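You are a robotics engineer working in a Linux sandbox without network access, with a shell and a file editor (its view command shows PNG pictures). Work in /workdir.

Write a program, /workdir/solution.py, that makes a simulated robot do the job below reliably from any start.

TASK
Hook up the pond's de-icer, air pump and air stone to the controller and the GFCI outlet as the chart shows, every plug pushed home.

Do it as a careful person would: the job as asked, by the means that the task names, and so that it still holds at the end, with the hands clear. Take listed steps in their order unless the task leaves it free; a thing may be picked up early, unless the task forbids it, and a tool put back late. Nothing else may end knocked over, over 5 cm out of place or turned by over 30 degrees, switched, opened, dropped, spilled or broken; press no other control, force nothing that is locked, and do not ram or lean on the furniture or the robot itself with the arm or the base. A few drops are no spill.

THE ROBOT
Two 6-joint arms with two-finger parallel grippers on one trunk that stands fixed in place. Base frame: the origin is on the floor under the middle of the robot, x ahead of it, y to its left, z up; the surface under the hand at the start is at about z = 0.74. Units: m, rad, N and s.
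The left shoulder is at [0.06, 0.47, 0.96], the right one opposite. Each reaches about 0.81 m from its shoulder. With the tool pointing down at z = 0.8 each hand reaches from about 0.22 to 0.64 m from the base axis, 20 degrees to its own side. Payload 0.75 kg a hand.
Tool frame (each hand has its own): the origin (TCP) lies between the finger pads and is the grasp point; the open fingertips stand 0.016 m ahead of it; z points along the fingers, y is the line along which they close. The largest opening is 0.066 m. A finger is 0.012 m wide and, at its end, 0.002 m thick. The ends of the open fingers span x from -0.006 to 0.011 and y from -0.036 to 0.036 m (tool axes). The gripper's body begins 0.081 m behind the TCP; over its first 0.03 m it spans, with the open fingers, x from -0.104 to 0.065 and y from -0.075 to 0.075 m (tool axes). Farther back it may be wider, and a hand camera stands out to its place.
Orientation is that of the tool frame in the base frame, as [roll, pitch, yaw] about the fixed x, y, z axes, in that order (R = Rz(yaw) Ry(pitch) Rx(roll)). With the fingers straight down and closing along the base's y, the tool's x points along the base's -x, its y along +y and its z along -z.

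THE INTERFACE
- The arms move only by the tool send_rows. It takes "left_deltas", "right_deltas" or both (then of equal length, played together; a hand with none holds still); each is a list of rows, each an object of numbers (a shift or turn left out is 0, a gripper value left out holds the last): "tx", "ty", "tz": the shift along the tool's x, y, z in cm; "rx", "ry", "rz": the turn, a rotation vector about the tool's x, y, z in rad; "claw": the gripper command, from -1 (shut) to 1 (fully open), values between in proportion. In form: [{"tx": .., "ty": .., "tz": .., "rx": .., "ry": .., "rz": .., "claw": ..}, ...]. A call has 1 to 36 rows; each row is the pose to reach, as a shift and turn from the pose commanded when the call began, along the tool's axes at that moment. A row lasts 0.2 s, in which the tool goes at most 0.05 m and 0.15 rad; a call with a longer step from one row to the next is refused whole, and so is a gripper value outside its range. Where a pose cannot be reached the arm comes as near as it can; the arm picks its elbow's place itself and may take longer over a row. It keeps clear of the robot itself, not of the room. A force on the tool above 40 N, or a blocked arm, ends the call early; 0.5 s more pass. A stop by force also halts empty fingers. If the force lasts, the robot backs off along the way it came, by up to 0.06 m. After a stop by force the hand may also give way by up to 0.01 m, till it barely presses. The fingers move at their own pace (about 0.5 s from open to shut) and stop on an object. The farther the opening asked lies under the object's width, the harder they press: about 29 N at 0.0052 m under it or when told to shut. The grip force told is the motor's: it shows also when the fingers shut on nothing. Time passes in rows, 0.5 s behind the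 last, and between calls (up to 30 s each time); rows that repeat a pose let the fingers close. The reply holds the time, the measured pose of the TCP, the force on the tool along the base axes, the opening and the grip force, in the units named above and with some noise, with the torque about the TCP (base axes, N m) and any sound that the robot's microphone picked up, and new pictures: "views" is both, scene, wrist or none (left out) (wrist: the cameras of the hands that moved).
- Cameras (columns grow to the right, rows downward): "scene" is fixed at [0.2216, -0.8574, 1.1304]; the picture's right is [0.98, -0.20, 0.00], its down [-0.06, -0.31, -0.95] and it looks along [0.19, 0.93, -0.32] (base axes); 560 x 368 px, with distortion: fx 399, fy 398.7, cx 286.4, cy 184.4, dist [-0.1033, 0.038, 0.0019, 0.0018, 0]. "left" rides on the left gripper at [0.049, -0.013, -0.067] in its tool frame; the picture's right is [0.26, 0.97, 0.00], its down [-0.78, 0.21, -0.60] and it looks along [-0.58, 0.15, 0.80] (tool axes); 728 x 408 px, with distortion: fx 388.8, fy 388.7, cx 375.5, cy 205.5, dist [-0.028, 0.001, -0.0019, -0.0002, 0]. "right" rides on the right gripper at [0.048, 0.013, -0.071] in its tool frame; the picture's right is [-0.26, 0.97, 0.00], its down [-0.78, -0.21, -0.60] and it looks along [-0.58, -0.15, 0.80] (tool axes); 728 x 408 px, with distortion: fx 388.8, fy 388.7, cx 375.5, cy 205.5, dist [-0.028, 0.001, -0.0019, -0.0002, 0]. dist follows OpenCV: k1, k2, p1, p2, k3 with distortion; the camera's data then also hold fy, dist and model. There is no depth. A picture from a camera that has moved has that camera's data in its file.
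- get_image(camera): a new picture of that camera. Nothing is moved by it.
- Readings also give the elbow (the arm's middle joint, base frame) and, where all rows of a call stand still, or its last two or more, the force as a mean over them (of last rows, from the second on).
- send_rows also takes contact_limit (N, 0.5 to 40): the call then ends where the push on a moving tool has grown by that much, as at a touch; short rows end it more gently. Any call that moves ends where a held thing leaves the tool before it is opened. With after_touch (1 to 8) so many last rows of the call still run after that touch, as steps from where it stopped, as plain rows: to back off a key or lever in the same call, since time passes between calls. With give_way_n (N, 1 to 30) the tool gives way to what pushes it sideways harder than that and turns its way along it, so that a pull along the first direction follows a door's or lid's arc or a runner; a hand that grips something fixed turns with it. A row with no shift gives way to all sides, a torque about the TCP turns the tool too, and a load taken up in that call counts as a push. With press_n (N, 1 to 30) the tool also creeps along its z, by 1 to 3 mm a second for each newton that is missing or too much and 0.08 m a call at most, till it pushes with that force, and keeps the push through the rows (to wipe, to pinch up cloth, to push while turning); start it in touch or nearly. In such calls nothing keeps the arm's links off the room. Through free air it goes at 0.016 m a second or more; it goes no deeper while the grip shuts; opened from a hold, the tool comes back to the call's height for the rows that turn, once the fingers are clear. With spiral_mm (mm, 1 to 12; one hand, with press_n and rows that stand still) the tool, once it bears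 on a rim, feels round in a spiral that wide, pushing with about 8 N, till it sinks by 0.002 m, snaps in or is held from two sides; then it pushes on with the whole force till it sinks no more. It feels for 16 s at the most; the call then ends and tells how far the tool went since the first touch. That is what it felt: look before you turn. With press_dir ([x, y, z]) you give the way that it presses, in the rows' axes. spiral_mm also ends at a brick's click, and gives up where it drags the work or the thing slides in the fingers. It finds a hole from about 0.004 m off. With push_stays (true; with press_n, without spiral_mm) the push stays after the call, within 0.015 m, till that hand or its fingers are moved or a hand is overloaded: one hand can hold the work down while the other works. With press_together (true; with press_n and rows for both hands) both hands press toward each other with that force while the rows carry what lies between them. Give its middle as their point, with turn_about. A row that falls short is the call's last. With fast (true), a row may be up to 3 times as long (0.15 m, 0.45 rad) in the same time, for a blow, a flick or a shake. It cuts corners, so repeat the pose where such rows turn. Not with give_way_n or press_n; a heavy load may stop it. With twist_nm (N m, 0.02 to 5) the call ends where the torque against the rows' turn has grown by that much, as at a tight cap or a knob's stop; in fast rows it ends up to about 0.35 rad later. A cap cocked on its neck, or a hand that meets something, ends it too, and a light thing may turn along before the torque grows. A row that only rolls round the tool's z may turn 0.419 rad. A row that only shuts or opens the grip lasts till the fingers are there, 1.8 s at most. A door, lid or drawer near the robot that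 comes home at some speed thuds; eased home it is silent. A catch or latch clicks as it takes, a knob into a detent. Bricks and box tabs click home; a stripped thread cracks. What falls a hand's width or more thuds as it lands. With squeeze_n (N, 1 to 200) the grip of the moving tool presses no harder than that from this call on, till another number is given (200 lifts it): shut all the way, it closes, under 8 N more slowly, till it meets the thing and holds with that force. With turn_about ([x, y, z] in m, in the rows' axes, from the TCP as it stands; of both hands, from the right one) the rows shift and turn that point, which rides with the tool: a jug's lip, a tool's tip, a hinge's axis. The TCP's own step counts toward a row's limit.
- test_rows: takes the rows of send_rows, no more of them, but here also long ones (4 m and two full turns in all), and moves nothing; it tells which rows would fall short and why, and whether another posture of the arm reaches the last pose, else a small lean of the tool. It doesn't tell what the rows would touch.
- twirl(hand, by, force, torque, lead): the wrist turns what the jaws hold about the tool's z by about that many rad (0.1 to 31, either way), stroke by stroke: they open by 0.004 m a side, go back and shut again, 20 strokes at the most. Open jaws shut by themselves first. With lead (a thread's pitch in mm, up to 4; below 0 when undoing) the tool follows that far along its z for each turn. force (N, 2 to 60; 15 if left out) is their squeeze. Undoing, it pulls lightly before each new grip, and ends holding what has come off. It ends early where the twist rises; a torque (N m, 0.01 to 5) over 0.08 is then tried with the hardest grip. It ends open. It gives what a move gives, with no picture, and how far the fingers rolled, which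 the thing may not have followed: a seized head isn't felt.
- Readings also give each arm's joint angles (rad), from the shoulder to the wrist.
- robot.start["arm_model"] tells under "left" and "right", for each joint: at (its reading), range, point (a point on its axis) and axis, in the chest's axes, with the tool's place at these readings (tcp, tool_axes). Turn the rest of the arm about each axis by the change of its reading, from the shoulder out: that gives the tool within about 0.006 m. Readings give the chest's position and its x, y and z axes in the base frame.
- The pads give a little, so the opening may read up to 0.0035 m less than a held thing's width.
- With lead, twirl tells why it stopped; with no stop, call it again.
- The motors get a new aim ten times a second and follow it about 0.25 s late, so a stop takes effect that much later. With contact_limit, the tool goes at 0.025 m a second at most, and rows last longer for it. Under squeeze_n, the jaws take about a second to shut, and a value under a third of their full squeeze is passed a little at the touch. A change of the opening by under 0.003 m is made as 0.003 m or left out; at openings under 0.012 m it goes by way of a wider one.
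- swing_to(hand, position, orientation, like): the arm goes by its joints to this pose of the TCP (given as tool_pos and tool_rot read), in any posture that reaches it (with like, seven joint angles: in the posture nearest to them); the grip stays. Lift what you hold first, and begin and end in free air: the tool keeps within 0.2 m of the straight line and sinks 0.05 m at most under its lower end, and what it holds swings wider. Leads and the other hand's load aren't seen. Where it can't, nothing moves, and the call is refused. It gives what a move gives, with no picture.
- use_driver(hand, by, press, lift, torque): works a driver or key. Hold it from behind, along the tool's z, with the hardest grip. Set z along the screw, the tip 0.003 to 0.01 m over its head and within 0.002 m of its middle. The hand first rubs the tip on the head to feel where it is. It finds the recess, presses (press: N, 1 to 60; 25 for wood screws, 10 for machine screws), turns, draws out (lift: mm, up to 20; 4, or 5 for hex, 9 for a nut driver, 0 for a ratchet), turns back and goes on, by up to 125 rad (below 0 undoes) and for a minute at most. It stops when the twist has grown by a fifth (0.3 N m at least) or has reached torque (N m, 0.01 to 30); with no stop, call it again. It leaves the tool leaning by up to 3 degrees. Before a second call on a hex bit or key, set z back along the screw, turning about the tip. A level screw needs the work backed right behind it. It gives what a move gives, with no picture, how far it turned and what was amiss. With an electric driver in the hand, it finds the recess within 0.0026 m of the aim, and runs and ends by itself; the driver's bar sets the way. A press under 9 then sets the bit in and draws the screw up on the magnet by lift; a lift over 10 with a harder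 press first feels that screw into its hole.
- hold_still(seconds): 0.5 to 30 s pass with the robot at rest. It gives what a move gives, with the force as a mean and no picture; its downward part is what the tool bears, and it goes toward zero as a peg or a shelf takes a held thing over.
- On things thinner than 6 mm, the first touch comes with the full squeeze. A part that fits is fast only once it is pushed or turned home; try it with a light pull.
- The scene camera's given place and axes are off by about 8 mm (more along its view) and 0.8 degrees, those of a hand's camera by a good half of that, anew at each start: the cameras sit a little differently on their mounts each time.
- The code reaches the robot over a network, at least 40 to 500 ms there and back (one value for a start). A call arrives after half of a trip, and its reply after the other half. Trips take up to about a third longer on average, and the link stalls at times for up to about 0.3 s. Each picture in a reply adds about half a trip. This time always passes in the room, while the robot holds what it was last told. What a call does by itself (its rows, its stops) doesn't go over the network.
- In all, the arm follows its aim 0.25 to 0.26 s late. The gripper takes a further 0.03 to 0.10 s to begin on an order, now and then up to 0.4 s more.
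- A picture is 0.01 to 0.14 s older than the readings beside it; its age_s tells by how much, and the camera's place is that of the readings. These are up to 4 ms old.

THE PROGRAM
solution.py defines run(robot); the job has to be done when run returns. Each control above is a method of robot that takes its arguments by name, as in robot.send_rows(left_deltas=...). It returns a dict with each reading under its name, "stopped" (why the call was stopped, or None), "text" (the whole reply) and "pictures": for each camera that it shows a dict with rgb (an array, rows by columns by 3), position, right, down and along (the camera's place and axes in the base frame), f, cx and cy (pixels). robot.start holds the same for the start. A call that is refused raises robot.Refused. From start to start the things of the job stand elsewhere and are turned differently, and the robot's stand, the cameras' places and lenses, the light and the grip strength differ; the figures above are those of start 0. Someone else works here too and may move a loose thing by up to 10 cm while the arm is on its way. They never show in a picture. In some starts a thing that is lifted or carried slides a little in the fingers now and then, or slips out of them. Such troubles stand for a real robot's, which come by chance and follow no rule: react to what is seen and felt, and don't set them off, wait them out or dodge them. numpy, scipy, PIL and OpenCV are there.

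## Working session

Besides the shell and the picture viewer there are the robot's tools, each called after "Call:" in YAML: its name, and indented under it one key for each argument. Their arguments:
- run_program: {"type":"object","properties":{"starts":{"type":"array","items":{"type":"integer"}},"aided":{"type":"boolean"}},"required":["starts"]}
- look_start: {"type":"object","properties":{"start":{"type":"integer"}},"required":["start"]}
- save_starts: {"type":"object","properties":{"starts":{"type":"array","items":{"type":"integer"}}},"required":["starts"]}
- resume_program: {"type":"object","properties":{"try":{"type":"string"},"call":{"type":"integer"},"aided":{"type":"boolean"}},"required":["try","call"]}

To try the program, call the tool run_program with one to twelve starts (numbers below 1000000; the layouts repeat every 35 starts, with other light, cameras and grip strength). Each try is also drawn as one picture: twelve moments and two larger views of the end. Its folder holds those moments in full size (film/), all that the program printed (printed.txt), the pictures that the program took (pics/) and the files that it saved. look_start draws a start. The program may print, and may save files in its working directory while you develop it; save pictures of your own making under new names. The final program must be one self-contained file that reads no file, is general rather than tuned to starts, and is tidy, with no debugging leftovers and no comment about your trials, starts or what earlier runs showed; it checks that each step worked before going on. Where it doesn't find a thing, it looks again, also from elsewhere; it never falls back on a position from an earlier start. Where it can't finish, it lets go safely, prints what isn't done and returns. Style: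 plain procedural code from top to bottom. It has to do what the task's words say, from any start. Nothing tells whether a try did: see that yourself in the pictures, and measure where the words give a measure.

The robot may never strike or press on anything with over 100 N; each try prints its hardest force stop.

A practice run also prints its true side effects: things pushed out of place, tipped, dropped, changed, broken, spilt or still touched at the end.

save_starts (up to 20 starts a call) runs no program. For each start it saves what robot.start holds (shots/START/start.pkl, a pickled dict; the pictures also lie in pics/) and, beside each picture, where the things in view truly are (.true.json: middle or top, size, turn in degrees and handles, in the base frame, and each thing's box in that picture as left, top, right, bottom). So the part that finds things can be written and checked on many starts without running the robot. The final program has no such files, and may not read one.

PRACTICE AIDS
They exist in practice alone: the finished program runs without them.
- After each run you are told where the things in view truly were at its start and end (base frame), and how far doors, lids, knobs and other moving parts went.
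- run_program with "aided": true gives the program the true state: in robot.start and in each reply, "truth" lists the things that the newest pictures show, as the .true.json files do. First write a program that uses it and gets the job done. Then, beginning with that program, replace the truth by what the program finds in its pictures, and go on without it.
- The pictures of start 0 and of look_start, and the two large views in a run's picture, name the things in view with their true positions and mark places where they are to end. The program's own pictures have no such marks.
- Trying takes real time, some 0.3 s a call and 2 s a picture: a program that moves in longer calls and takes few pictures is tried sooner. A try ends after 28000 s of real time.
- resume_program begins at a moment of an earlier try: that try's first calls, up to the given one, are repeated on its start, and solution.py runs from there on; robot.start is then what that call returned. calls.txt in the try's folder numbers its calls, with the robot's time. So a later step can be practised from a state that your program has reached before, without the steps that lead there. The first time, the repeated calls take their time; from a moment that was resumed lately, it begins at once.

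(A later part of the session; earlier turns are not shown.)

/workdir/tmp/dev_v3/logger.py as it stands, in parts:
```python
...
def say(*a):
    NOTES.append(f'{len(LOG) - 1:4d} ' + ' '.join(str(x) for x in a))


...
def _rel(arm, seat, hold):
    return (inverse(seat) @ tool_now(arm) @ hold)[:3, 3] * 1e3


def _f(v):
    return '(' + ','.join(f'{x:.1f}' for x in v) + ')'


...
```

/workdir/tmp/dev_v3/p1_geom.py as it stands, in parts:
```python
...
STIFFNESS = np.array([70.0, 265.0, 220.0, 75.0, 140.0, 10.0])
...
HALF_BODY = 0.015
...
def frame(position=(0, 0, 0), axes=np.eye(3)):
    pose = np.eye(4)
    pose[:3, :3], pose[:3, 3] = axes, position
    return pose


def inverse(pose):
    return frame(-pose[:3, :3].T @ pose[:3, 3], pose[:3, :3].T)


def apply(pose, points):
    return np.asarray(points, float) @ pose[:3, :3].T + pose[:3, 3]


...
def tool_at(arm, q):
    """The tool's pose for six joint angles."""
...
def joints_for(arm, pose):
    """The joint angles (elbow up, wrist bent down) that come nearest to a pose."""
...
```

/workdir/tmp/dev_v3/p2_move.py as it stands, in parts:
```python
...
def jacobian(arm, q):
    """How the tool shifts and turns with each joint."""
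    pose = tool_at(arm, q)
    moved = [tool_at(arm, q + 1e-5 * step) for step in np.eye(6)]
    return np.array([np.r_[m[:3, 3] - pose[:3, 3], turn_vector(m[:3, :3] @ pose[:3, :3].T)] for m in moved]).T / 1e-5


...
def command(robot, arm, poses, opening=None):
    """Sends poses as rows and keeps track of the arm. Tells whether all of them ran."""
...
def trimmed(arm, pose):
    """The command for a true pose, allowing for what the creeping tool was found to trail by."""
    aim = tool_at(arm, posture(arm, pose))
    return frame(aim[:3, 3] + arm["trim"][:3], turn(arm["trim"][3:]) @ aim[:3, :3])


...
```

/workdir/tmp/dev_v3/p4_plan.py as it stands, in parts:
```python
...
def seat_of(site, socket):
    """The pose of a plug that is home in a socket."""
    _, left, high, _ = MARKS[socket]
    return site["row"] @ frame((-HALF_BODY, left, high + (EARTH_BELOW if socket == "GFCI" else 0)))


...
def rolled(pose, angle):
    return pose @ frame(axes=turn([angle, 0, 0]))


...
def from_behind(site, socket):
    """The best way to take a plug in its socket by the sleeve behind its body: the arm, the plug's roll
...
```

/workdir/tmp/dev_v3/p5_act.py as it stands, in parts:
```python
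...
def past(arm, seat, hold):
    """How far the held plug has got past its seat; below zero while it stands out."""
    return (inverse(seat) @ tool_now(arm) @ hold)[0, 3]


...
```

View /workdir/tmp/v.png

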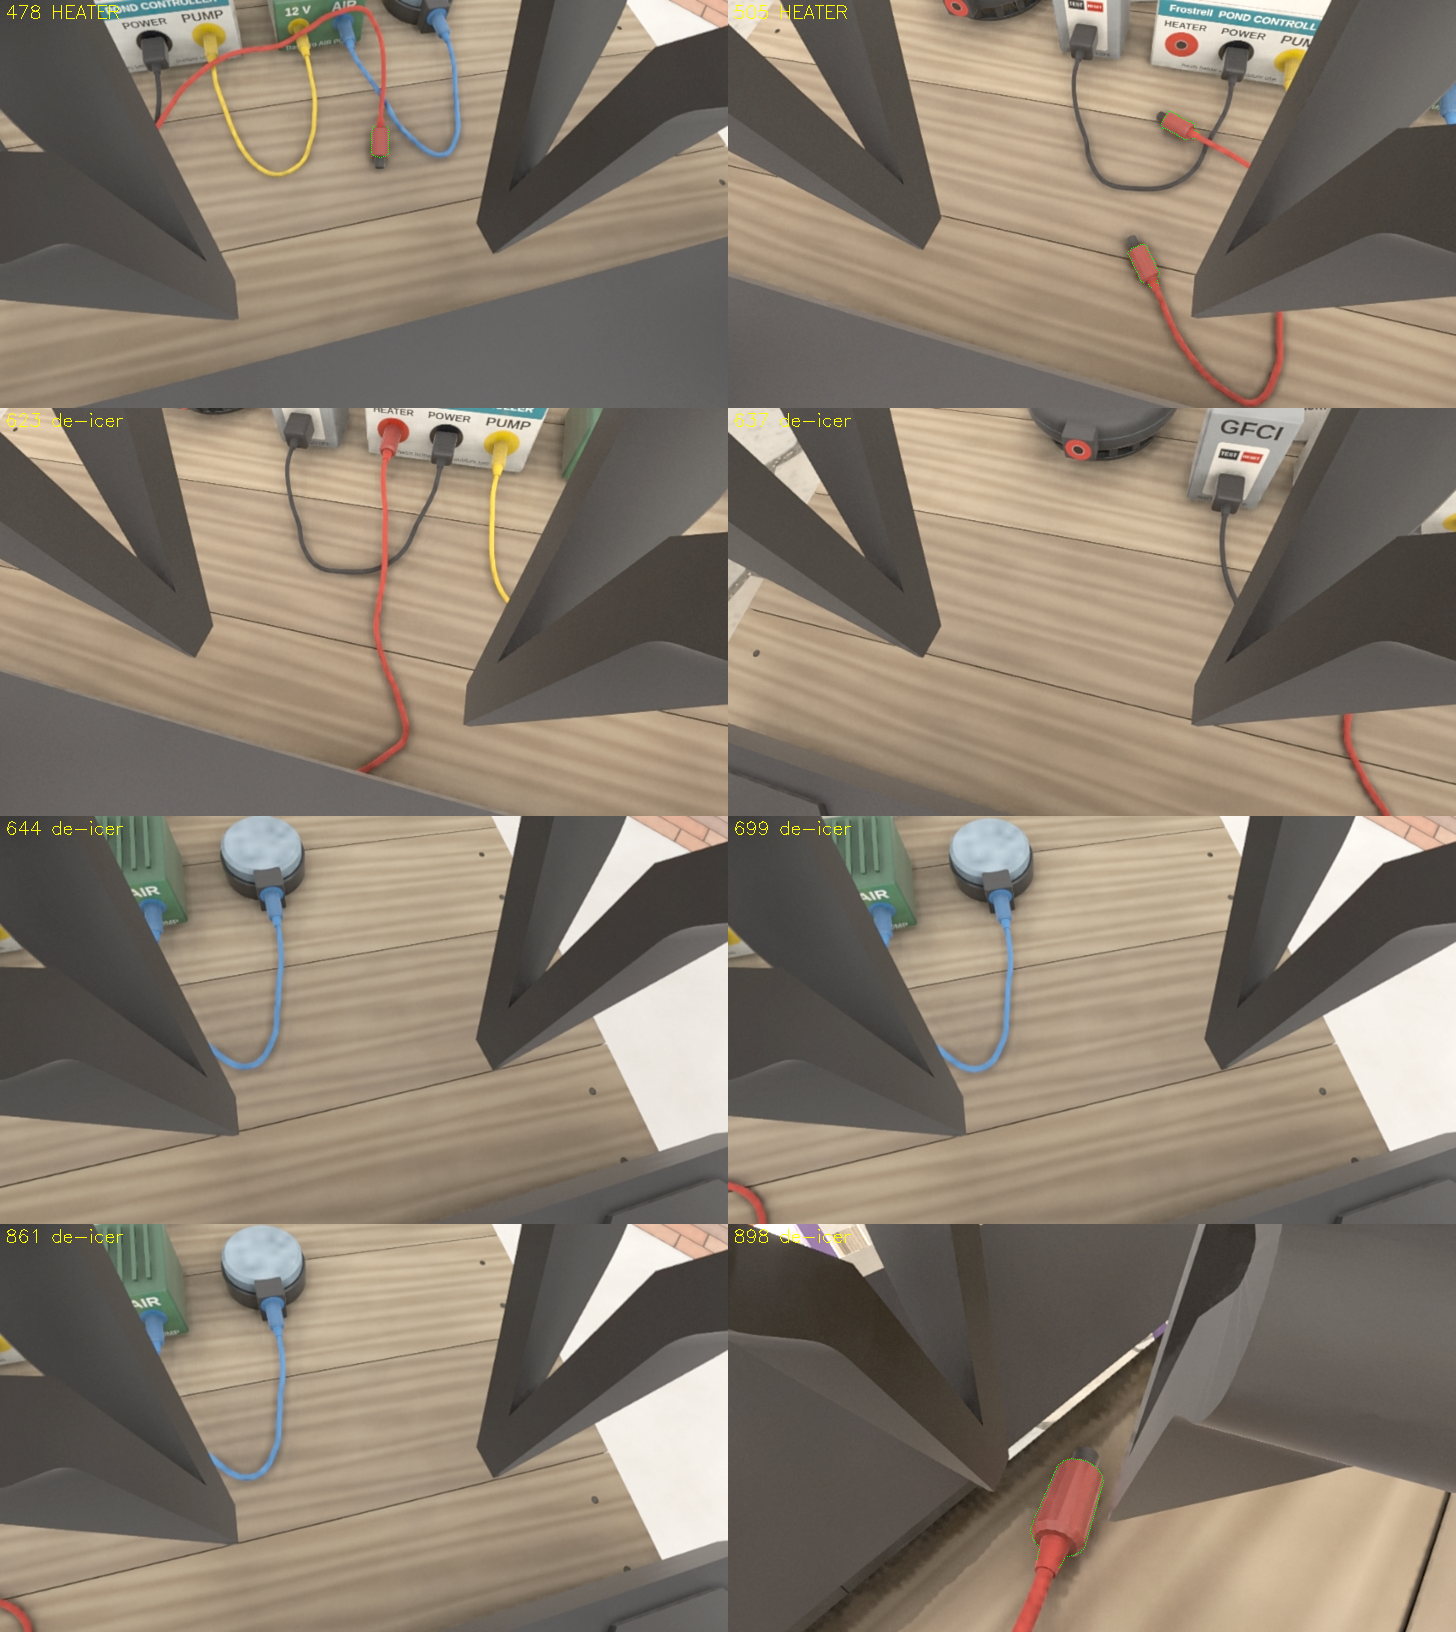

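```bash
cd /workdir; cat > dev/stats.py <<'E'
import sys,re,glob,collections
runs=[r for p in sys.argv[2:] for r in sorted(glob.glob(f'/workdir/runs/{p}_start*'),key=lambda r:int(r.split('start')[1]))]
mode=sys.argv[1]
for r in runs:
    cur=None; out=collections.defaultdict(list); hand=None; aim=None; arm=None
    for l in open(r+'/notes.txt'):
        m=re.match(r'\s*\d+ == (.*) t=',l)
        if m: cur=m.group(1)
        m=re.search(r'direct \S+ (\w+) tilt(\S+) lean(\S+)',l)
        if m: arm=m.group(1)[0]+m.group(2)+'/'+m.group(3); out[cur].append('|'+arm)
        m=re.search(r'in hand \[(.*?)\] tilt(\S+) yaw(\S+)',l)
        if m: hand=m.groups()
        if 'in hand None' in l: out[cur].append('LOST')
        m=re.search(r'drive 2:.* end \((.*?)\)',l)
        if m: out[cur].append(f'({m.group(1)})')
        m=re.search(r'drive .* (\d+):\S+ end .*SNAP',l)
        if m: out[cur].append('S'+m.group(1))
        elif re.search(r'drive .* 32:\S+ end',l): out[cur].append('NOSNAP32')
    if mode=='forces': print(r.split('/')[-1],' '.join(f"{k}:{'+'.join(x for x in v if x[0] in 'SNL')}/{sum(x[0]=='(' for x in v)}" for k,v in out.items()))
    else: print(r.split('/')[-1],' '.join(out[mode]))
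E
python3 dev/stats.py POWER 014; python3 dev/stats.py forces 014;  python3 dev/stats.py GFCI 014
```

```text
014_start0 |l15/10 (-9.9,-0.3,-0.5) (-9.9,-0.8,-0.5) (-7.6,-0.1,-0.9) NOSNAP32 S22
014_start1 |l20/0 (-11.2,-0.4,-0.4) (-9.3,0.1,0.3) S14
014_start2 |l20/20 (-11.9,-0.1,-0.3) (-9.9,0.0,0.5) S14
014_start3 |l20/10 (-8.8,0.3,-0.3) S18
014_start4 |l-10/5 |r20/0 (-9.8,-0.1,-0.0) NOSNAP32 S18
014_start5 |l25/15 (-9.9,0.2,0.1) S12
014_start6 |l35/0 (-11.1,-0.4,-0.8) (-11.2,-0.2,-2.5) |l35/-10 (-11.2,0.1,-2.6) |l35/15 |l35/10 (-11.0,0.3,-1.3) (-11.7,-0.5,-0.8) (-11.4,0.0,-0.3) (-9.9,0.7,-1.8) S14
014_start7 |l20/0 (-6.1,0.3,0.4) S12
014_start8 |l20/10 (-10.8,-0.7,-0.7) (-11.1,-0.8,0.7) (-11.0,-0.5,1.1) (-8.9,0.6,-0.3) S18
014_start9 |l20/10 (-11.5,-0.4,0.1) (-11.8,0.1,-1.6) |l20/0 (-11.1,-0.3,0.6) (-11.2,-0.2,0.4) (-10.1,0.7,0.8) S14
014_start10 |l15/10 (-8.4,0.3,-0.6) S18
014_start11 |l15/20 (-11.5,-0.9,0.1) (-11.2,-0.0,0.1) (-11.2,-0.3,-0.2) (-11.2,-0.4,-1.1) (-6.5,0.2,-0.1) S14
014_start0 PUMP:S16/1 12 V:S18/2 POWER:NOSNAP32+S22/3 GFCI:S16/1 HEATER:S22/1 de-icer:S22/1 AIR:S20/1 stone:S14/1
014_start1 PUMP:S18/1 12 V:S14/1 POWER:S14/2 GFCI:S18/1 HEATER:S18/1 de-icer:S14/1 AIR:S20/1 stone:S18/1
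014_start2 POWER:S14/2 GFCI:S18/2 PUMP:S12/1 12 V:S12/1 HEATER:S14/1 de-icer:S12/1 AIR:S22/1 stone:S12/1
014_start3 PUMP:S12/1 12 V:LOST+S14/2 POWER:S18/1 GFCI:S18/1 AIR:S14/1 stone:S16/1 HEATER:S22/1 de-icer:S18/1
014_start4 PUMP:S12/1 12 V:S14/1 POWER:NOSNAP32+S18/1 GFCI:S12/1 AIR:S18/1 stone:S18/1 HEATER:NOSNAP32+S28/1 de-icer:S14/1
014_start5 PUMP:S22/1 12 V:S20/1 POWER:S12/1 GFCI:S18/1 HEATER:LOST+NOSNAP32+S30/1 de-icer:S18/1 AIR:S20/1 stone:S12/1
014_start6 PUMP:S16/1 12 V:S18/1 HEATER:S28/1 de-icer:S18/1 AIR:S20/1 stone:S12/1 POWER:S14/7 GFCI:NOSNAP32+S16/1
014_start7 PUMP:S26/1 12 V:S8/1 HEATER:S32/1 de-icer:S14/1 POWER:S12/1 GFCI:S20/1 AIR:S22/1 stone:S8/1
014_start8 PUMP:S10/1 12 V:S18/1 POWER:S18/4 GFCI:S12/1 AIR:S22/2 stone:S18/1 HEATER:NOSNAP32+S20/2 de-icer:S14/1
014_start9 POWER:S14/5 GFCI:S16/1 AIR:S24/1 stone:S18/1 PUMP:S22/1 12 V:S14/1 HEATER:S14/1 de-icer:S12/1
014_start10 POWER:S18/1 GFCI:S22/1 PUMP:S22/1 12 V:S12/1 AIR:S30/1 stone:S14/1 HEATER:S24/1 de-icer:S12/1
014_start11 POWER:S14/5 GFCI:S16/1 PUMP:S22/1 12 V:S14/1 AIR:S20/1 stone:S22/1 HEATER:S28/1 de-icer:S16/1
014_start0 |l20/0 (-8.8,-0.4,0.5) S16
014_start1 |l20/0 (-8.3,-0.1,-0.0) S18
014_start2 |l20/0 (-19.1,-0.2,-1.0) (-15.0,0.1,-1.5) S18
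014_start3 |l20/0 (-11.3,-0.0,0.4) S18
014_start4 |l20/0 (-11.2,0.1,0.2) S12
014_start5 |l20/0 (-10.3,0.0,0.1) S18
014_start6 |l20/0 (-13.1,2.4,1.7) NOSNAP32 S16
014_start7 |l20/0 (-12.5,-0.4,0.4) S20
014_start8 |l20/0 (-7.4,-0.2,0.4) S12
014_start9 |l20/0 (-12.5,0.0,0.1) S16
014_start10 |l20/0 (-7.2,0.2,0.2) S22
014_start11 |l20/0 (-13.7,-0.0,-0.8) S16
```

```bash
cd /workdir; for s in 0 4 5 6 7 8 10; do grep -B1 -A3 -E 'drive .* (28|30|32):' runs/014_start$s/notes.txt | grep -E 'drive|gap' | cut -c1-190 | sed "s/^/$s /"; done
```

```text
0  279   drive 8:-6.6 10:-6.3 12:-6.2 14:-6.2 16:-6.1 18:-6.0 20:-5.9 22:-5.9 24:-5.8 26:-6.0 28:-6.0 30:-5.5 32:-5.5 end (-5.5,0.4,-1.4) F (-2.6,3.1,1.9) 
0  287   gap POWER 6.1 1.00(-5.0,0.0,-3.4) share0.98
4  216   drive 8:-6.3 10:-6.2 12:-6.2 14:-6.1 16:-6.0 18:-5.8 20:-5.8 22:-5.8 24:-5.7 26:-5.7 28:-6.2 30:-6.1 32:-6.0 end (-6.0,2.1,1.5) F (-2.9,-4.5,-0.4) 
4  224   gap POWER 2.7 1.00(-1.0,0.0,-3.4) share0.91
4  481   drive 8:-6.9 10:-6.7 12:-6.7 14:-6.5 16:-6.5 18:-6.4 20:-6.4 22:-6.4 24:-6.9 26:-6.7 28:-6.7 30:-6.5 32:-6.5 end (-6.5,-2.3,-1.2) F (-1.9,0.7,1.2) 
4  489   gap HEATER 3.9 1.00(-2.0,0.0,-3.4) share0.87
4  507   drive 8:-6.3 10:-6.2 12:-6.1 14:-5.5 16:-5.5 18:-5.3 20:-5.4 22:-5.3 24:-5.8 26:-5.7 28:-1.9 end (-1.9,-0.5,-0.2) F (-0.5,-0.4,3.6) SNAP
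5  356   drive 8:-6.6 10:-6.5 12:-6.5 14:-6.5 16:-6.4 18:-6.3 20:-6.2 22:-6.2 24:-6.6 26:-6.0 28:-6.2 30:-5.8 32:-5.6 end (-5.6,-2.0,0.5) F (-1.5,1.5,0.0) 
5  364   gap HEATER 2.7 1.00(-5.0,0.0,0.0) share0.79
5  383   drive 8:-5.7 10:-5.7 12:-5.6 14:-5.6 16:-5.6 18:-5.5 20:-5.4 22:-5.3 24:-5.2 26:-5.1 28:-5.4 30:-1.1 end (-1.1,0.0,0.3) F (-1.0,2.0,0.9) SNAP
6  228   drive 8:-6.7 10:-6.7 12:-6.7 14:-6.5 16:-6.5 18:-6.4 20:-6.4 22:-6.4 24:-6.3 26:-6.3 28:-4.1 28:-2.5 end (-2.5,-0.4,1.3) F (3.9,-3.4,1.7) SNAP
6  803   drive 8:-12.5 10:-12.5 12:-12.4 14:-12.3 16:-11.1 16:-10.9 18:-10.8 20:-10.0 22:-9.8 24:-9.7 26:-9.2 28:-9.0 30:-8.6 32:-8.2 end (-8.2,3.0,-2.2) F (-29.7,6.0,2.0) 
6  808   gap GFCI 4.1 0.92(-2.0,0.0,0.0) share0.94
7  213   drive 8:-5.9 10:-5.9 12:-5.8 14:-5.7 16:-5.6 18:-5.6 20:-5.4 22:-5.3 24:-5.2 26:-5.0 28:-4.9 30:-5.4 32:-1.5 end (-1.5,0.0,0.6) F (0.4,-0.9,-1.2) SNAP
8  580   drive 8:-6.4 10:-6.4 12:-6.2 14:-6.3 16:-5.9 18:-6.0 20:-5.9 22:-5.8 24:-5.8 26:-5.6 28:-5.7 30:-5.7 32:-5.0 end (-5.0,-2.2,0.8) F (0.0,0.8,2.9) 
8  588   gap HEATER 2.6 1.00(-2.0,0.0,-3.4) share0.83
10  336   drive 8:-6.4 10:-6.4 12:-6.2 14:-6.0 16:-6.2 18:-6.0 20:-6.0 22:-5.8 24:-5.8 26:-5.2 28:-5.0 30:-0.9 end (-0.9,-0.3,0.6) F (-0.7,-1.6,-0.7) SNAP
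```

```bash
cd /workdir; cat dev/pushes.py; OMP_NUM_THREADS=1 python3 dev/pushes.py 014_start4 HEATER 466 510 | cut -c1-200; awk '$1>=440 && $1<=512' runs/014_start4/notes.txt | cut -c1-170 | grep -v '!!'
```

```text
# pushes.py RUN socket from to : tool pose in seat frame + force
import sys; sys.path.insert(0,'/workdir/dev')
from lib import *
run,socket=sys.argv[1:3]; L,arms,row,view=setup(run); site={'row':row}
seat=seat_of(site,socket)
for i in range(int(sys.argv[3]),int(sys.argv[4])+1):
    d=L[i]
    if d['call']!='send_rows': print(i,d['call']); continue
    n='left' if 'left_deltas' in d['args'] else 'right'; a=arms[n]; a['now']=readings(d,n)
    t=inverse(seat)@tool_now(a)
    print(i,n,'tcp',(t[:3,3]*1e3).round(1),'axes',np.degrees(turn_vector(t[:3,:3]@hand_axes(0,0).T)).round(1),'F',np.round(row[:3,:3].T@a['now']['force'],1),'w',a['now']['width'],d.get('heard') or '',(d.get('stopped') or '')[:30])
466 left tcp [-29.2  -0.3   7.5] axes [  0.4 -20.1  -0. ] F [-5.9  7.7  1.1] w 0.0279  
467 left tcp [-26.7  -0.1   6.6] axes [  0.4 -20.1  -0. ] F [-5.5  7.8  1. ] w 0.0279  
468 left tcp [-28.6  -2.1   6.5] axes [  0.2 -20.    0. ] F [-3.6  3.1  3.6] w 0.0068  
469 left tcp [-28.5  -1.7   6.3] axes [  0.2 -19.8  -0.2] F [-15.3   8.5   1. ] w 0.0068  
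470 left tcp [-28.3  -1.7   6.3] axes [  0.2 -19.8  -0.3] F [-11.8   1.7   2.2] w 0.0068  
471 left tcp [-28.3  -1.5   6.2] axes [  0.2 -19.8  -0.2] F [-18.5   8.    1.5] w 0.0068  
472 left tcp [-28.1  -1.4   6.4] axes [  0.3 -19.6  -0.4] F [-18.    3.6   1.8] w 0.0068  
473 left tcp [-28.1  -1.4   6.3] axes [  0.2 -19.7  -0.1] F [-19.9   5.2   2.2] w 0.0068  
474 left tcp [-28.   -1.5   6.2] axes [  0.2 -19.7  -0.1] F [-19.    4.2   2.8] w 0.0068  
475 left tcp [-28.   -1.5   6.2] axes [  0.2 -19.7  -0.1] F [-18.9   5.    3. ] w 0.0068  
476 left tcp [-28.   -1.4   6.1] axes [  0.3 -19.7  -0. ] F [-19.1   5.6   2.4] w 0.0068  
477 left tcp [-28.5  -2.4   6.1] axes [  0.2 -19.7   0.1] F [-0.8 -0.2  2.1] w 0.0068  stopped in row 6 (left hand): 
478 left tcp [-28.3  -2.5   5.8] axes [ -0.  -19.8  -0.1] F [0.2 0.9 1.3] w 0.0068  stopped in row 10 (left hand):
479 left tcp [-28.3  -2.5   5.7] axes [ -0.1 -19.8  -0.1] F [-1.1  1.4  2.3] w 0.0068  stopped in row 10 (left hand):
480 left tcp [-28.1  -2.4   6.4] axes [ -0.1 -19.8  -0.3] F [ 1.1 -1.4  2.1] w 0.0068  stopped in row 10 (left hand):
481 left tcp [-28.2  -2.3   6.1] axes [ -0.4 -19.8  -0.1] F [-1.9  0.7  1.2] w 0.0068  stopped in row 10 (left hand):
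482 left tcp [-28.2  -1.5   6.3] axes [ -0.  -19.8  -0.3] F [-0.8 -0.7 -3.2] w 0.0068  
483 left tcp [-25.6   0.2   7.1] axes [  0.1 -20.1  -0.1] F [-0.9  0.2 -2.4] w 0.0218  
484 left tcp [-43.    3.8  56.3] axes [  1.3 -19.6   0. ] F [ 4.5 -5.1 -3.1] w 0.0218  
485 left tcp [-43.5   5.8 103.8] axes [  2.5 -19.1  -0.3] F [-0.4 -0.4 -2.1] w 0.0218  
486 left tcp [-183.   495.2  264.3] axes [-1.1  6.2 -0.5] F [ 0.5 -0.1 -3. ] w 0.0656  
487 swing_to
488 left tcp [-55.4   2.1  37.3] axes [  0.6 -19.7   0.2] F [ 0.8 -1.3  2.2] w 0.0435  
489 get_image
490 left tcp [-50.2   4.1  -1.5] axes [  1.1 -19.2  -0.4] F [-4.1  7.   1.2] w 0.0275  
491 left tcp [-43.9   3.8  -2.4] axes [  0.8 -19.4  -0.1] F [-4.6  6.9  0.7] w 0.0275  
492 left tcp [-35.9   0.8   3.7] axes [  0.5 -19.8  -0.1] F [-3.   3.2  0.3] w 0.0275  
493 left tcp [-31.4  -1.4   7.2] axes [  0.2 -20.1  -0.1] F [-6.2  8.2  1.6] w 0.0275  
494 left tcp [-29.5  -0.8   6.8] axes [  0.  -20.1  -0.1] F [-1.7  1.4  1.1] w 0.0275  
495 left tcp [-27.9  -0.    6.9] axes [  0.  -20.1  -0.1] F [-4.5  7.8  1.1] w 0.0275  
496 left tcp [-28.2  -0.5   7.4] axes [  0.1 -19.9  -0.2] F [-5.9  7.6  1. ] w 0.0068  
497 left tcp [-27.9  -0.2   6.9] axes [ -0.1 -19.8   0.1] F [-14.1   7.5   1.7] w 0.0068  
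498 left tcp [-27.8  -0.2   6.9] axes [ -0.1 -19.8   0.1] F [-16.3   7.7   2.6] w 0.0068  
499 left tcp [-27.7  -0.2   6.8] axes [ -0.1 -19.8   0.1] F [-18.9   7.9   1. ] w 0.0068  
500 left tcp [-27.1  -0.7   6.4] axes [ -0.1 -19.7   0.3] F [-16.4   0.5   1.8] w 0.0068  
501 left tcp [-27.1  -0.7   6.3] axes [ -0.2 -19.7   0.4] F [-21.1   6.2   2.4] w 0.0068  
502 left tcp [-27.   -1.1   5.9] axes [ -0.3 -19.7   0.4] F [-14.6  -2.1   4.2] w 0.0068  
503 left tcp [-27.   -0.7   5.9] axes [ -0.1 -19.5  -0. ] F [-23.6   9.1   1.7] w 0.0068  
504 left tcp [-26.9  -0.8   5.9] axes [ -0.  -19.5   0.1] F [-20.1   5.7   2.6] w 0.0068  
505 left tcp [-27.4  -1.7   6.3] axes [ -0.1 -19.6   0.2] F [-0.5  0.1  2.8] w 0.0068  stopped in row 6 (left hand): 
506 left tcp [-27.3  -1.8   6.4] axes [ -0.1 -19.6   0.2] F [-0.4  0.5  2.7] w 0.0068  stopped in row 11 (left hand):
507 left tcp [-23.5  -0.7   6.7] axes [ -0.4 -19.8   0.2] F [-0.5 -0.4  3.6] w 0.0068 snap stopped in row 10 (left hand):
508 left tcp [-23.5  -0.3   7.6] axes [ -0.2 -19.7  -0.1] F [ 1.4 -1.2  0.5] w 0.0068  stopped in row 11 (left hand):
509 left tcp [-23.4  -0.6   7.4] axes [ -0.3 -19.9   0.1] F [ 0.5 -3.4  0.2] w 0.0068  
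510 left tcp [-21.    0.    9.2] axes [ -0.3 -20.2   0. ] F [-0.3 -0.1 -0.9] w 0.0218  
 446   creep (-3.6,0.4,-0.1) (-2.6,0.6,0.3) (-0.3,-0.1,-0.1) (0.9,0.1,-0.1) (1.8,-0.1,-0.3) (2.8,-0.2,-0.4)
 449   drive 2:-8.4 4:-8.1 6:-7.4 end (-7.4,-0.3,0.3) F (-9.6,-5.2,0.5) 
 454   drive 8:-6.3 8:-6.2 10:-5.4 12:-5.1 14:-4.4 end (-4.4,0.1,0.1) F (-20.0,-8.3,-0.3) 
 461   gap HEATER 3.8 1.00(-3.0,0.0,-3.4) share0.87
 467   creep (-17.4,1.3,-8.5) (-8.4,-0.4,-1.4) (-5.4,0.4,-0.2) (-2.2,-0.2,0.3) (0.3,0.0,-0.6)
 468   grip 0.0068
 481   drive 8:-6.9 10:-6.7 12:-6.7 14:-6.5 16:-6.5 18:-6.4 20:-6.4 22:-6.4 24:-6.9 26:-6.7 28:-6.7 30:-6.5 32:-6.5 end (-6.5,-2.3,-1.2) F (-1.9,0.7,1.2) 
 489   gap HEATER 3.9 1.00(-2.0,0.0,-3.4) share0.87
 495   creep (-16.9,3.9,-9.2) (-8.9,0.9,-3.1) (-4.3,-1.2,0.4) (-2.5,-0.7,0.1) (-0.9,0.1,0.1)
 496   grip 0.0068
 507   drive 8:-6.3 10:-6.2 12:-6.1 14:-5.5 16:-5.5 18:-5.3 20:-5.4 22:-5.3 24:-5.8 26:-5.7 28:-1.9 end (-1.9,-0.5,-0.2) F (-0.5,-0.4,3.6) SNAP
 511 == de-icer t=661.7
```

```bash
cd /workdir; cat > dev/e8.py <<'E'
def go(robot, site):
    socket = "HEATER"
    arm, roll, hold = from_behind(site, socket)
    seat = rolled(seat_of(site, socket), roll)
    def shove(force, sides):
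        depth = past(arm, seat, hold)
        pose = seat @ frame((depth + 0.0015, 0, 0)) @ inverse(hold)
        q = joints_for(arm, trimmed(arm, pose))
        moves, lever = jacobian(arm, q), apply(seat, (HALF_BODY, 0, 0)) - pose[:3, 3]
        give = moves.T @ np.r_[seat[:3, 0], np.cross(lever, seat[:3, 0])] / STIFFNESS
        lat = moves[:3].T @ seat[:3, 1:3] / STIFFNESS[:, None]
        start = joints_for(arm, arm["aim"])
        goal = q + force * give + lat @ sides[0]
        count = int(abs(goal - start).max() / 0.02) + 1
        orders = list(np.linspace(start, goal, count + 1)[1:]) + [q + force * give + lat @ s for s in sides]
        command(robot, arm, [tool_at(arm, o) for o in orders + orders[-1:]])
        say(force, sides[-1], _f(_rel(arm, seat, hold)), 'F', _f(arm['now']['force']), 'SNAP' if arm['snapped'] else '')
    for force in (8, 12, 14, 16, 17):
        for s in [(0, 0), (2, 0), (4, 0), (6, 0), (0, 0), (-2, 0), (-4, 0), (0, 0), (0, 3), (0, 6), (0, -3), (0, -6), (3, 3), (3, -3), (-3, -3), (-3, 3), (0, 0)]:
            shove(force, [np.array(s, float)])
            if arm["snapped"]: return
E
OMP_NUM_THREADS=1 python3 dev/resume.py 014_start4 468 dev/e8.py; sed -n 468,470p runs/014_start4/calls.txt | cut -c1-200
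```

```text
468 593.7 s send_rows
469 595.1 s send_rows
470 596.1 s send_rows
```

Call:
resume_program:
  try: "014_start4"
  call: 468
  aided: true

```text
start 4: the program ran to its end; ended at 682 s after 70 calls; force stops 1, the hardest at 40 N; side effects: ws heater plug b is still touched; picture: runs/015_start4/film.png
truly, at the start (base frame, m): red lead middle [0.296, 0.05, 0.744]; red plug middle [0.344, 0.261, 0.749], turned -9.0 degrees; red plug middle [0.274, -0.165, 0.749], turned 171.0 degrees; black lead middle [0.469, 0.23, 0.744]; black plug middle [0.522, 0.409, 0.752], turned -15.0 degrees; black plug middle [0.424, 0.052, 0.749], turned 165.0 degrees; blue hose middle [0.333, -0.201, 0.743]; blue plug middle [0.313, -0.03, 0.747], turned 10.0 degrees; blue plug middle [0.375, -0.367, 0.747], turned -170.0 degrees; yellow lead middle [0.439, -0.283, 0.743]; yellow plug middle [0.472, -0.122, 0.746], turned -11.0 degrees; yellow plug middle [0.412, -0.446, 0.746], turned 169.0 degrees
truly, at the end (base frame, m): red lead middle [0.339, 0.096, 0.752]; red plug middle [0.346, 0.279, 0.749], turned -24.0 degrees; black lead middle [0.399, 0.033, 0.758]; black plug middle [0.494, 0.105, 0.778], turned -89.0 degrees; black plug middle [0.491, -0.05, 0.778], turned -89.0 degrees; blue hose middle [0.395, -0.306, 0.758]; blue plug middle [0.491, -0.25, 0.774], turned -90.0 degrees; blue plug middle [0.491, -0.365, 0.767], turned -90.0 degrees; yellow lead middle [0.4, -0.151, 0.761]; yellow plug middle [0.489, -0.105, 0.778], turned -90.0 degrees; yellow plug middle [0.489, -0.2, 0.774], turned -90.0 degrees; chart middle [0.734, -0.126, 0.873], turned -80.0 degrees
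```

```bash
cd /workdir; cut -c1-120 runs/015_start4/notes.txt
```

```text
   1 8 [0. 0.] (-7.0,-1.5,-1.3) F (-10.4,4.0,4.3) 
   2 8 [2. 0.] (-6.9,-1.4,-1.7) F (-6.8,-0.5,4.9) 
   3 8 [4. 0.] (-6.7,-0.5,-2.7) F (-10.3,-0.2,5.3) 
   4 8 [6. 0.] (-6.6,-0.3,-3.0) F (-8.5,-6.5,5.2) 
   5 8 [0. 0.] (-6.7,-0.1,-2.9) F (-9.5,1.6,6.1) 
   6 8 [-2.  0.] (-6.7,-0.3,-2.9) F (-10.9,5.6,3.6) 
   7 8 [-4.  0.] (-6.7,-0.6,-2.9) F (-7.6,3.6,5.2) 
   8 8 [0. 0.] (-6.4,-0.5,-3.0) F (-6.4,-3.4,9.8) 
   9 8 [0. 3.] (-6.7,-0.4,-2.9) F (-8.0,-1.0,3.7) 
  10 8 [0. 6.] (-6.8,-0.3,-2.7) F (-13.7,7.5,-0.2) 
  11 8 [ 0. -3.] (-6.6,-0.3,-3.1) F (-11.1,4.7,8.0) 
  12 8 [ 0. -6.] (-6.8,-0.7,-3.2) F (-8.0,-2.2,12.5) 
  13 8 [3. 3.] (-6.9,-0.4,-2.9) F (-13.8,4.6,1.8) 
  14 8 [ 3. -3.] (-6.6,-0.5,-3.3) F (-7.0,-5.3,13.3) 
  15 8 [-3. -3.] (-7.0,-0.7,-3.0) F (-10.6,7.6,6.6) 
  16 8 [-3.  3.] (-7.0,-0.7,-2.8) F (-13.4,10.3,3.1) 
  17 8 [0. 0.] (-6.8,-0.7,-3.1) F (-8.2,-1.6,5.8) 
  18 12 [0. 0.] (-6.7,-0.4,-3.1) F (-15.5,3.0,4.4) 
  19 12 [2. 0.] (-6.5,-0.4,-3.2) F (-11.1,-4.3,8.0) 
  20 12 [4. 0.] (-6.6,-0.3,-3.2) F (-15.9,0.2,6.4) 
  21 12 [6. 0.] (-6.2,-0.2,-3.2) F (-9.7,-10.1,9.3) 
  22 12 [0. 0.] (-6.6,-0.2,-3.1) F (-16.9,6.5,3.3) 
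  23 12 [-2.  0.] (-6.6,-0.4,-3.1) F (-16.3,7.3,2.9) 
  24 12 [-4.  0.] (-6.1,-0.6,-3.3) F (-12.7,4.0,6.0) 
  25 12 [0. 0.] (-6.1,-0.6,-3.3) F (-15.9,4.4,6.3) 
  26 12 [0. 3.] (-6.2,-0.5,-3.1) F (-15.5,3.4,3.3) 
  27 12 [0. 6.] (-6.2,-0.5,-3.0) F (-16.9,5.3,0.0) 
  28 12 [ 0. -3.] (-6.1,-0.6,-3.4) F (-14.1,3.7,6.9) 
  29 12 [ 0. -6.] (-6.0,-0.8,-3.4) F (-11.4,-2.7,13.9) 
  30 12 [3. 3.] (-5.9,-0.5,-3.3) F (-14.3,-1.8,5.6) 
  31 12 [ 3. -3.] (-6.0,-0.4,-3.4) F (-12.4,-3.2,8.9) 
  32 12 [-3. -3.] (-6.1,-0.7,-3.4) F (-14.7,4.3,7.7) 
  33 12 [-3.  3.] (-6.0,-0.8,-3.3) F (-11.5,2.3,4.7) 
  34 12 [0. 0.] (-6.1,-0.5,-3.4) F (-17.8,7.5,5.0) 
  35 14 [0. 0.] (-6.0,-0.5,-3.3) F (-17.3,5.0,4.7) 
  36 14 [2. 0.] (-5.7,-0.7,-3.4) F (-12.9,-4.2,9.7) 
  37 14 [4. 0.] (-5.7,-0.5,-3.5) F (-14.3,-5.1,8.6) 
  38 14 [6. 0.] (-5.8,-0.2,-3.5) F (-19.7,0.3,7.0) 
  39 14 [0. 0.] (-5.9,-0.6,-3.4) F (-18.0,5.0,5.5) 
  40 14 [-2.  0.] (-5.9,-0.7,-3.3) F (-14.1,0.8,5.3) 
  41 14 [-4.  0.] (-5.9,-0.8,-3.3) F (-14.6,3.6,4.5) 
  42 14 [0. 0.] (-5.8,-0.7,-3.4) F (-15.3,-0.5,8.3) 
  43 14 [0. 3.] (-5.9,-0.5,-3.2) F (-16.9,4.6,0.9) 
  44 14 [0. 6.] (-5.8,-0.5,-3.1) F (-15.2,1.7,0.1) 
  45 14 [ 0. -3.] (-5.7,-0.8,-3.4) F (-13.3,-1.9,9.8) 
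  46 14 [ 0. -6.] (-5.8,-0.7,-3.5) F (-17.4,3.4,10.0) 
  47 14 [3. 3.] (-5.7,-0.5,-3.3) F (-16.9,-0.4,4.7) 
  48 14 [ 3. -3.] (-5.6,-0.7,-3.6) F (-12.4,-6.5,11.6) 
  49 14 [-3. -3.] (-5.9,-0.7,-3.4) F (-17.7,7.8,4.9) 
  50 14 [-3.  3.] (-5.9,-0.7,-3.3) F (-17.5,7.2,0.8) 
  51 14 [0. 0.] (-5.7,-0.7,-3.4) F (-12.7,-2.8,5.6) 
  52 16 [0. 0.] (-5.7,-0.5,-3.4) F (-18.2,3.5,4.1) 
  53 16 [2. 0.] (-5.9,-0.7,-3.5) F (-15.1,-4.0,7.7) 
  54 16 [4. 0.] (-6.0,-0.4,-3.5) F (-18.8,-0.1,5.6) 
  55    !! {'stopped': 'stopped in row 3 (left hand): the arm was blocked; the commanded pose is now the measured one'}
  55 16 [6. 0.] (-6.4,-1.2,-3.0) F (-2.3,2.0,3.0) 
  56 16 [0. 0.] (-5.9,-0.3,-3.1) F (-12.7,-6.6,1.0) 
  57 16 [-2.  0.] (-6.0,-0.2,-2.7) F (-18.2,3.8,-1.8) 
  58 16 [-4.  0.] (-6.0,-0.4,-2.6) F (-15.7,1.4,-1.4) 
  59 16 [0. 0.] (-5.8,-0.4,-2.8) F (-15.4,-2.0,0.5) 
  60 16 [0. 3.] (-5.8,-0.3,-2.6) F (-17.2,0.3,-2.2) 
  61 16 [0. 6.] (-5.7,-0.6,-1.9) F (-15.1,-4.4,-3.1) 
  62 16 [ 0. -3.] (-5.6,-0.8,-2.6) F (-16.5,0.6,1.3) 
  63 16 [ 0. -6.] (-5.5,-0.8,-2.9) F (-12.6,-6.2,5.8) 
  64 16 [3. 3.] (-5.3,0.1,-2.4) F (-18.5,0.4,-1.3) 
  65 16 [ 3. -3.] (-5.1,-0.1,-2.7) F (-14.3,-6.6,3.0) 
  66 16 [-3. -3.] (-5.4,-0.2,-2.6) F (-18.4,6.5,0.1) 
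  67 16 [-3.  3.] (-5.3,-0.2,-2.2) F (-19.8,5.2,-1.7) 
  68 16 [0. 0.] (-5.1,-0.2,-2.1) F (-14.4,-3.1,0.8) 
  69 17 [0. 0.] (-5.0,-0.1,-2.1) F (-17.5,0.1,-0.1) 
  70 17 [2. 0.] (-1.7,1.8,-1.9) F (-18.2,-0.2,-0.2) SNAP
  70 cpu 0
```

```bash
cd /workdir; grep -h '!!' runs/01[0-4]*/notes.txt | sed -E 's/^ *[0-9]+ +//; s/row [0-9]+//; s/at [0-9]+ N//; s/left|right//' | cut -c1-110 | sort | uniq -c; for s in 3 5; do grep -B6 -A3 'in hand None' runs/014_start$s/notes.txt | cut -c1-160; done; grep -B4 -A3 'NOT picked' runs/014_start{1,9}/notes.txt | cut -c22-180;  grep -B5 -A3 'NOT picked' runs/014_start5/notes.txt | tail -9 | cut -c1-160
```

```text
      1 !! {' hand out of reach, approached as far as the arm can': " (row 1: the arm would meet the robot's body; sho
      1 !! {' hand out of reach, approached as far as the arm can': " (row 3: the arm would meet the robot's body; sho
      1 !! {' hand out of reach, approached as far as the arm can': ' (row 1: the arm is stretched; short by 0.009 m a
     44 !! {'stopped': 'stopped in  ( hand): the arm was blocked; the commanded pose is now the measured one'}
     18 !! {'stopped': 'stopped in  ( hand): the force on the tool passed its limit  (the readings are from after the 
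      1 !! {'stopped': 'stopped in  ( hand): the held thing left the tool; the commanded pose is now the measured one'
 103   sees right ['0.98 [ 424.6 -259.6  742.6] h-71 p-0.0', '0.98 [ 424.6 -259.6  742.6] h-71 p-0.0']
 103   direct 3.7 right tilt20 lean0  c0.0
 105   hover 1.00 [ 424.7 -263.2  739.3] h-71 p0.1 moved [ 0.1 -3.7 -2.7]
 112   creep (-24.9,-0.1,-0.3) (-17.1,0.6,-0.3) (-15.6,4.2,-0.2) (-12.5,6.8,-0.3) (-11.0,8.8,-0.2) (-10.1,9.9,-0.4)
 113    !! {'stopped': 'stopped in row 1 (right hand): the force on the tool passed its limit at 46 N (the readings are from after the stop); the commanded pose
 113   grip 0.0112
 115   in hand None 0.44(-2.0,0.0,-2.3) 0.99(-2.0,-10.0,-17.1) share0.76
 118   NOT picked
 123   sees right ['0.99 [ 433.1 -255.2  741.7] h-67 p-0.0', '0.99 [ 433.1 -255.2  741.7] h-67 p-0.0']
 123   direct 4.5 right tilt25 lean0 HIGH c0.2
 272 == HEATER t=339.0
 275   sees left ['1.00 [419.3 -10.3 749.2] h-72 p0.0', '1.00 [419.3 -10.3 749.2] h-71 p0.0']
 275   direct 4.2 left tilt20 lean0  c0.0
 277   hover 0.68 [419.8 -11.8 749.3] h-72 p0.1 moved [ 0.4 -1.4 -0.6]
 285   creep (-15.9,-1.4,1.1) (-10.1,0.9,1.5) (-7.3,2.9,1.6) (-3.4,4.9,1.7) (-0.8,6.9,1.5) (0.2,7.4,2.9)
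 286   grip 0.0169
 288   in hand None 0.40(1.0,0.0,2.3) 0.69(9.0,-9.0,30.8) share0.24
 291   NOT picked
 294   sees left ['0.99 [422.8 -24.4 749.2] h-64 p-0.1', '0.99 [422.8 -24.4 749.2] h-64 p-0.1']
 294   direct 4.9 left tilt25 lean0 HIGH c0.2
.txt- 358   hover 1.00 [351.4 460.6 746.6] h80 p0.0 moved [ 0.3 -0.1  0.4]
.txt- 367   creep (-9.8,0.9,0.0) (-4.8,1.4,1.2) (-0.1,2.2,0.0) (1.7,2.5,0.1) (2.0,2.3,0.1) (2.1,2.2,0.1)
.txt- 368    !! {'stopped': 'stopped in row 1 (left hand): the force on the tool passed its limit at 50 N (the readings are from after the stop); the commanded
.txt- 368   grip 0.0232
.txt: 370   NOT picked
.txt- 375   sees left ['1.00 [351.6 460.6 746. ] h80 p-0.0']
.txt- 375   direct 2.0 left tilt20 lean0 HIGH c0.0
.txt- 377   hover 1.00 [351.8 460.5 746.6] h80 p0.1 moved [ 0.2 -0.   0.4]

.txt- 375   direct 5.1 right tilt20 lean0  c0.0
.txt- 377   hover 0.71 [300.5  21.7 748. ] h111 p0.1 moved [ 0.2  0.8 -0.5]
.txt- 386   creep (-10.7,-0.3,-0.8) (-5.5,-0.2,-1.1) (-1.3,-0.6,-0.2) (1.1,-0.8,0.1) (1.6,-1.6,0.4) (1.9,-2.2,0.5)
.txt- 387   grip 0.0146
.txt: 389   NOT picked
.txt- 392   sees right ['1.00 [298.   27.1 748.5] h107 p0.0', '1.00 [298.   27.1 748.5] h107 p0.0']
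.txt- 392   direct 5.8 right tilt25 lean0 HIGH c0.2
.txt- 394   hover 1.00 [298.3  28.4 747.6] h107 p-0.4 moved [ 0.3  1.4 -0.9]
 392   direct 1.7 left tilt20 lean0  c0.0
 394   hover 1.00 [280.3 371.9 748.9] h101 p-0.1 moved [-0.5 -0.2 -1. ]
 403   creep (-10.0,-0.2,-0.5) (-4.8,0.7,0.2) (-1.7,-0.2,0.8) (1.4,0.5,0.4) (1.5,0.5,0.5) (1.6,0.4,0.4)
 404    !! {'stopped': 'stopped in row 1 (left hand): the force on the tool passed its limit at 40 N (the readings are from after the stop); the commanded pose 
 404   grip 0.0181
 406   NOT picked
 411   sees left ['1.00 [279.6 371.2 749.4] h101 p0.0', '1.00 [279.6 371.2 749.4] h101 p0.0']
 411   direct 2.4 left tilt20 lean0 HIGH c0.0
 413   hover 1.00 [279.6 371.5 748.6] h101 p0.2 moved [-0.   0.3 -1.3]
```

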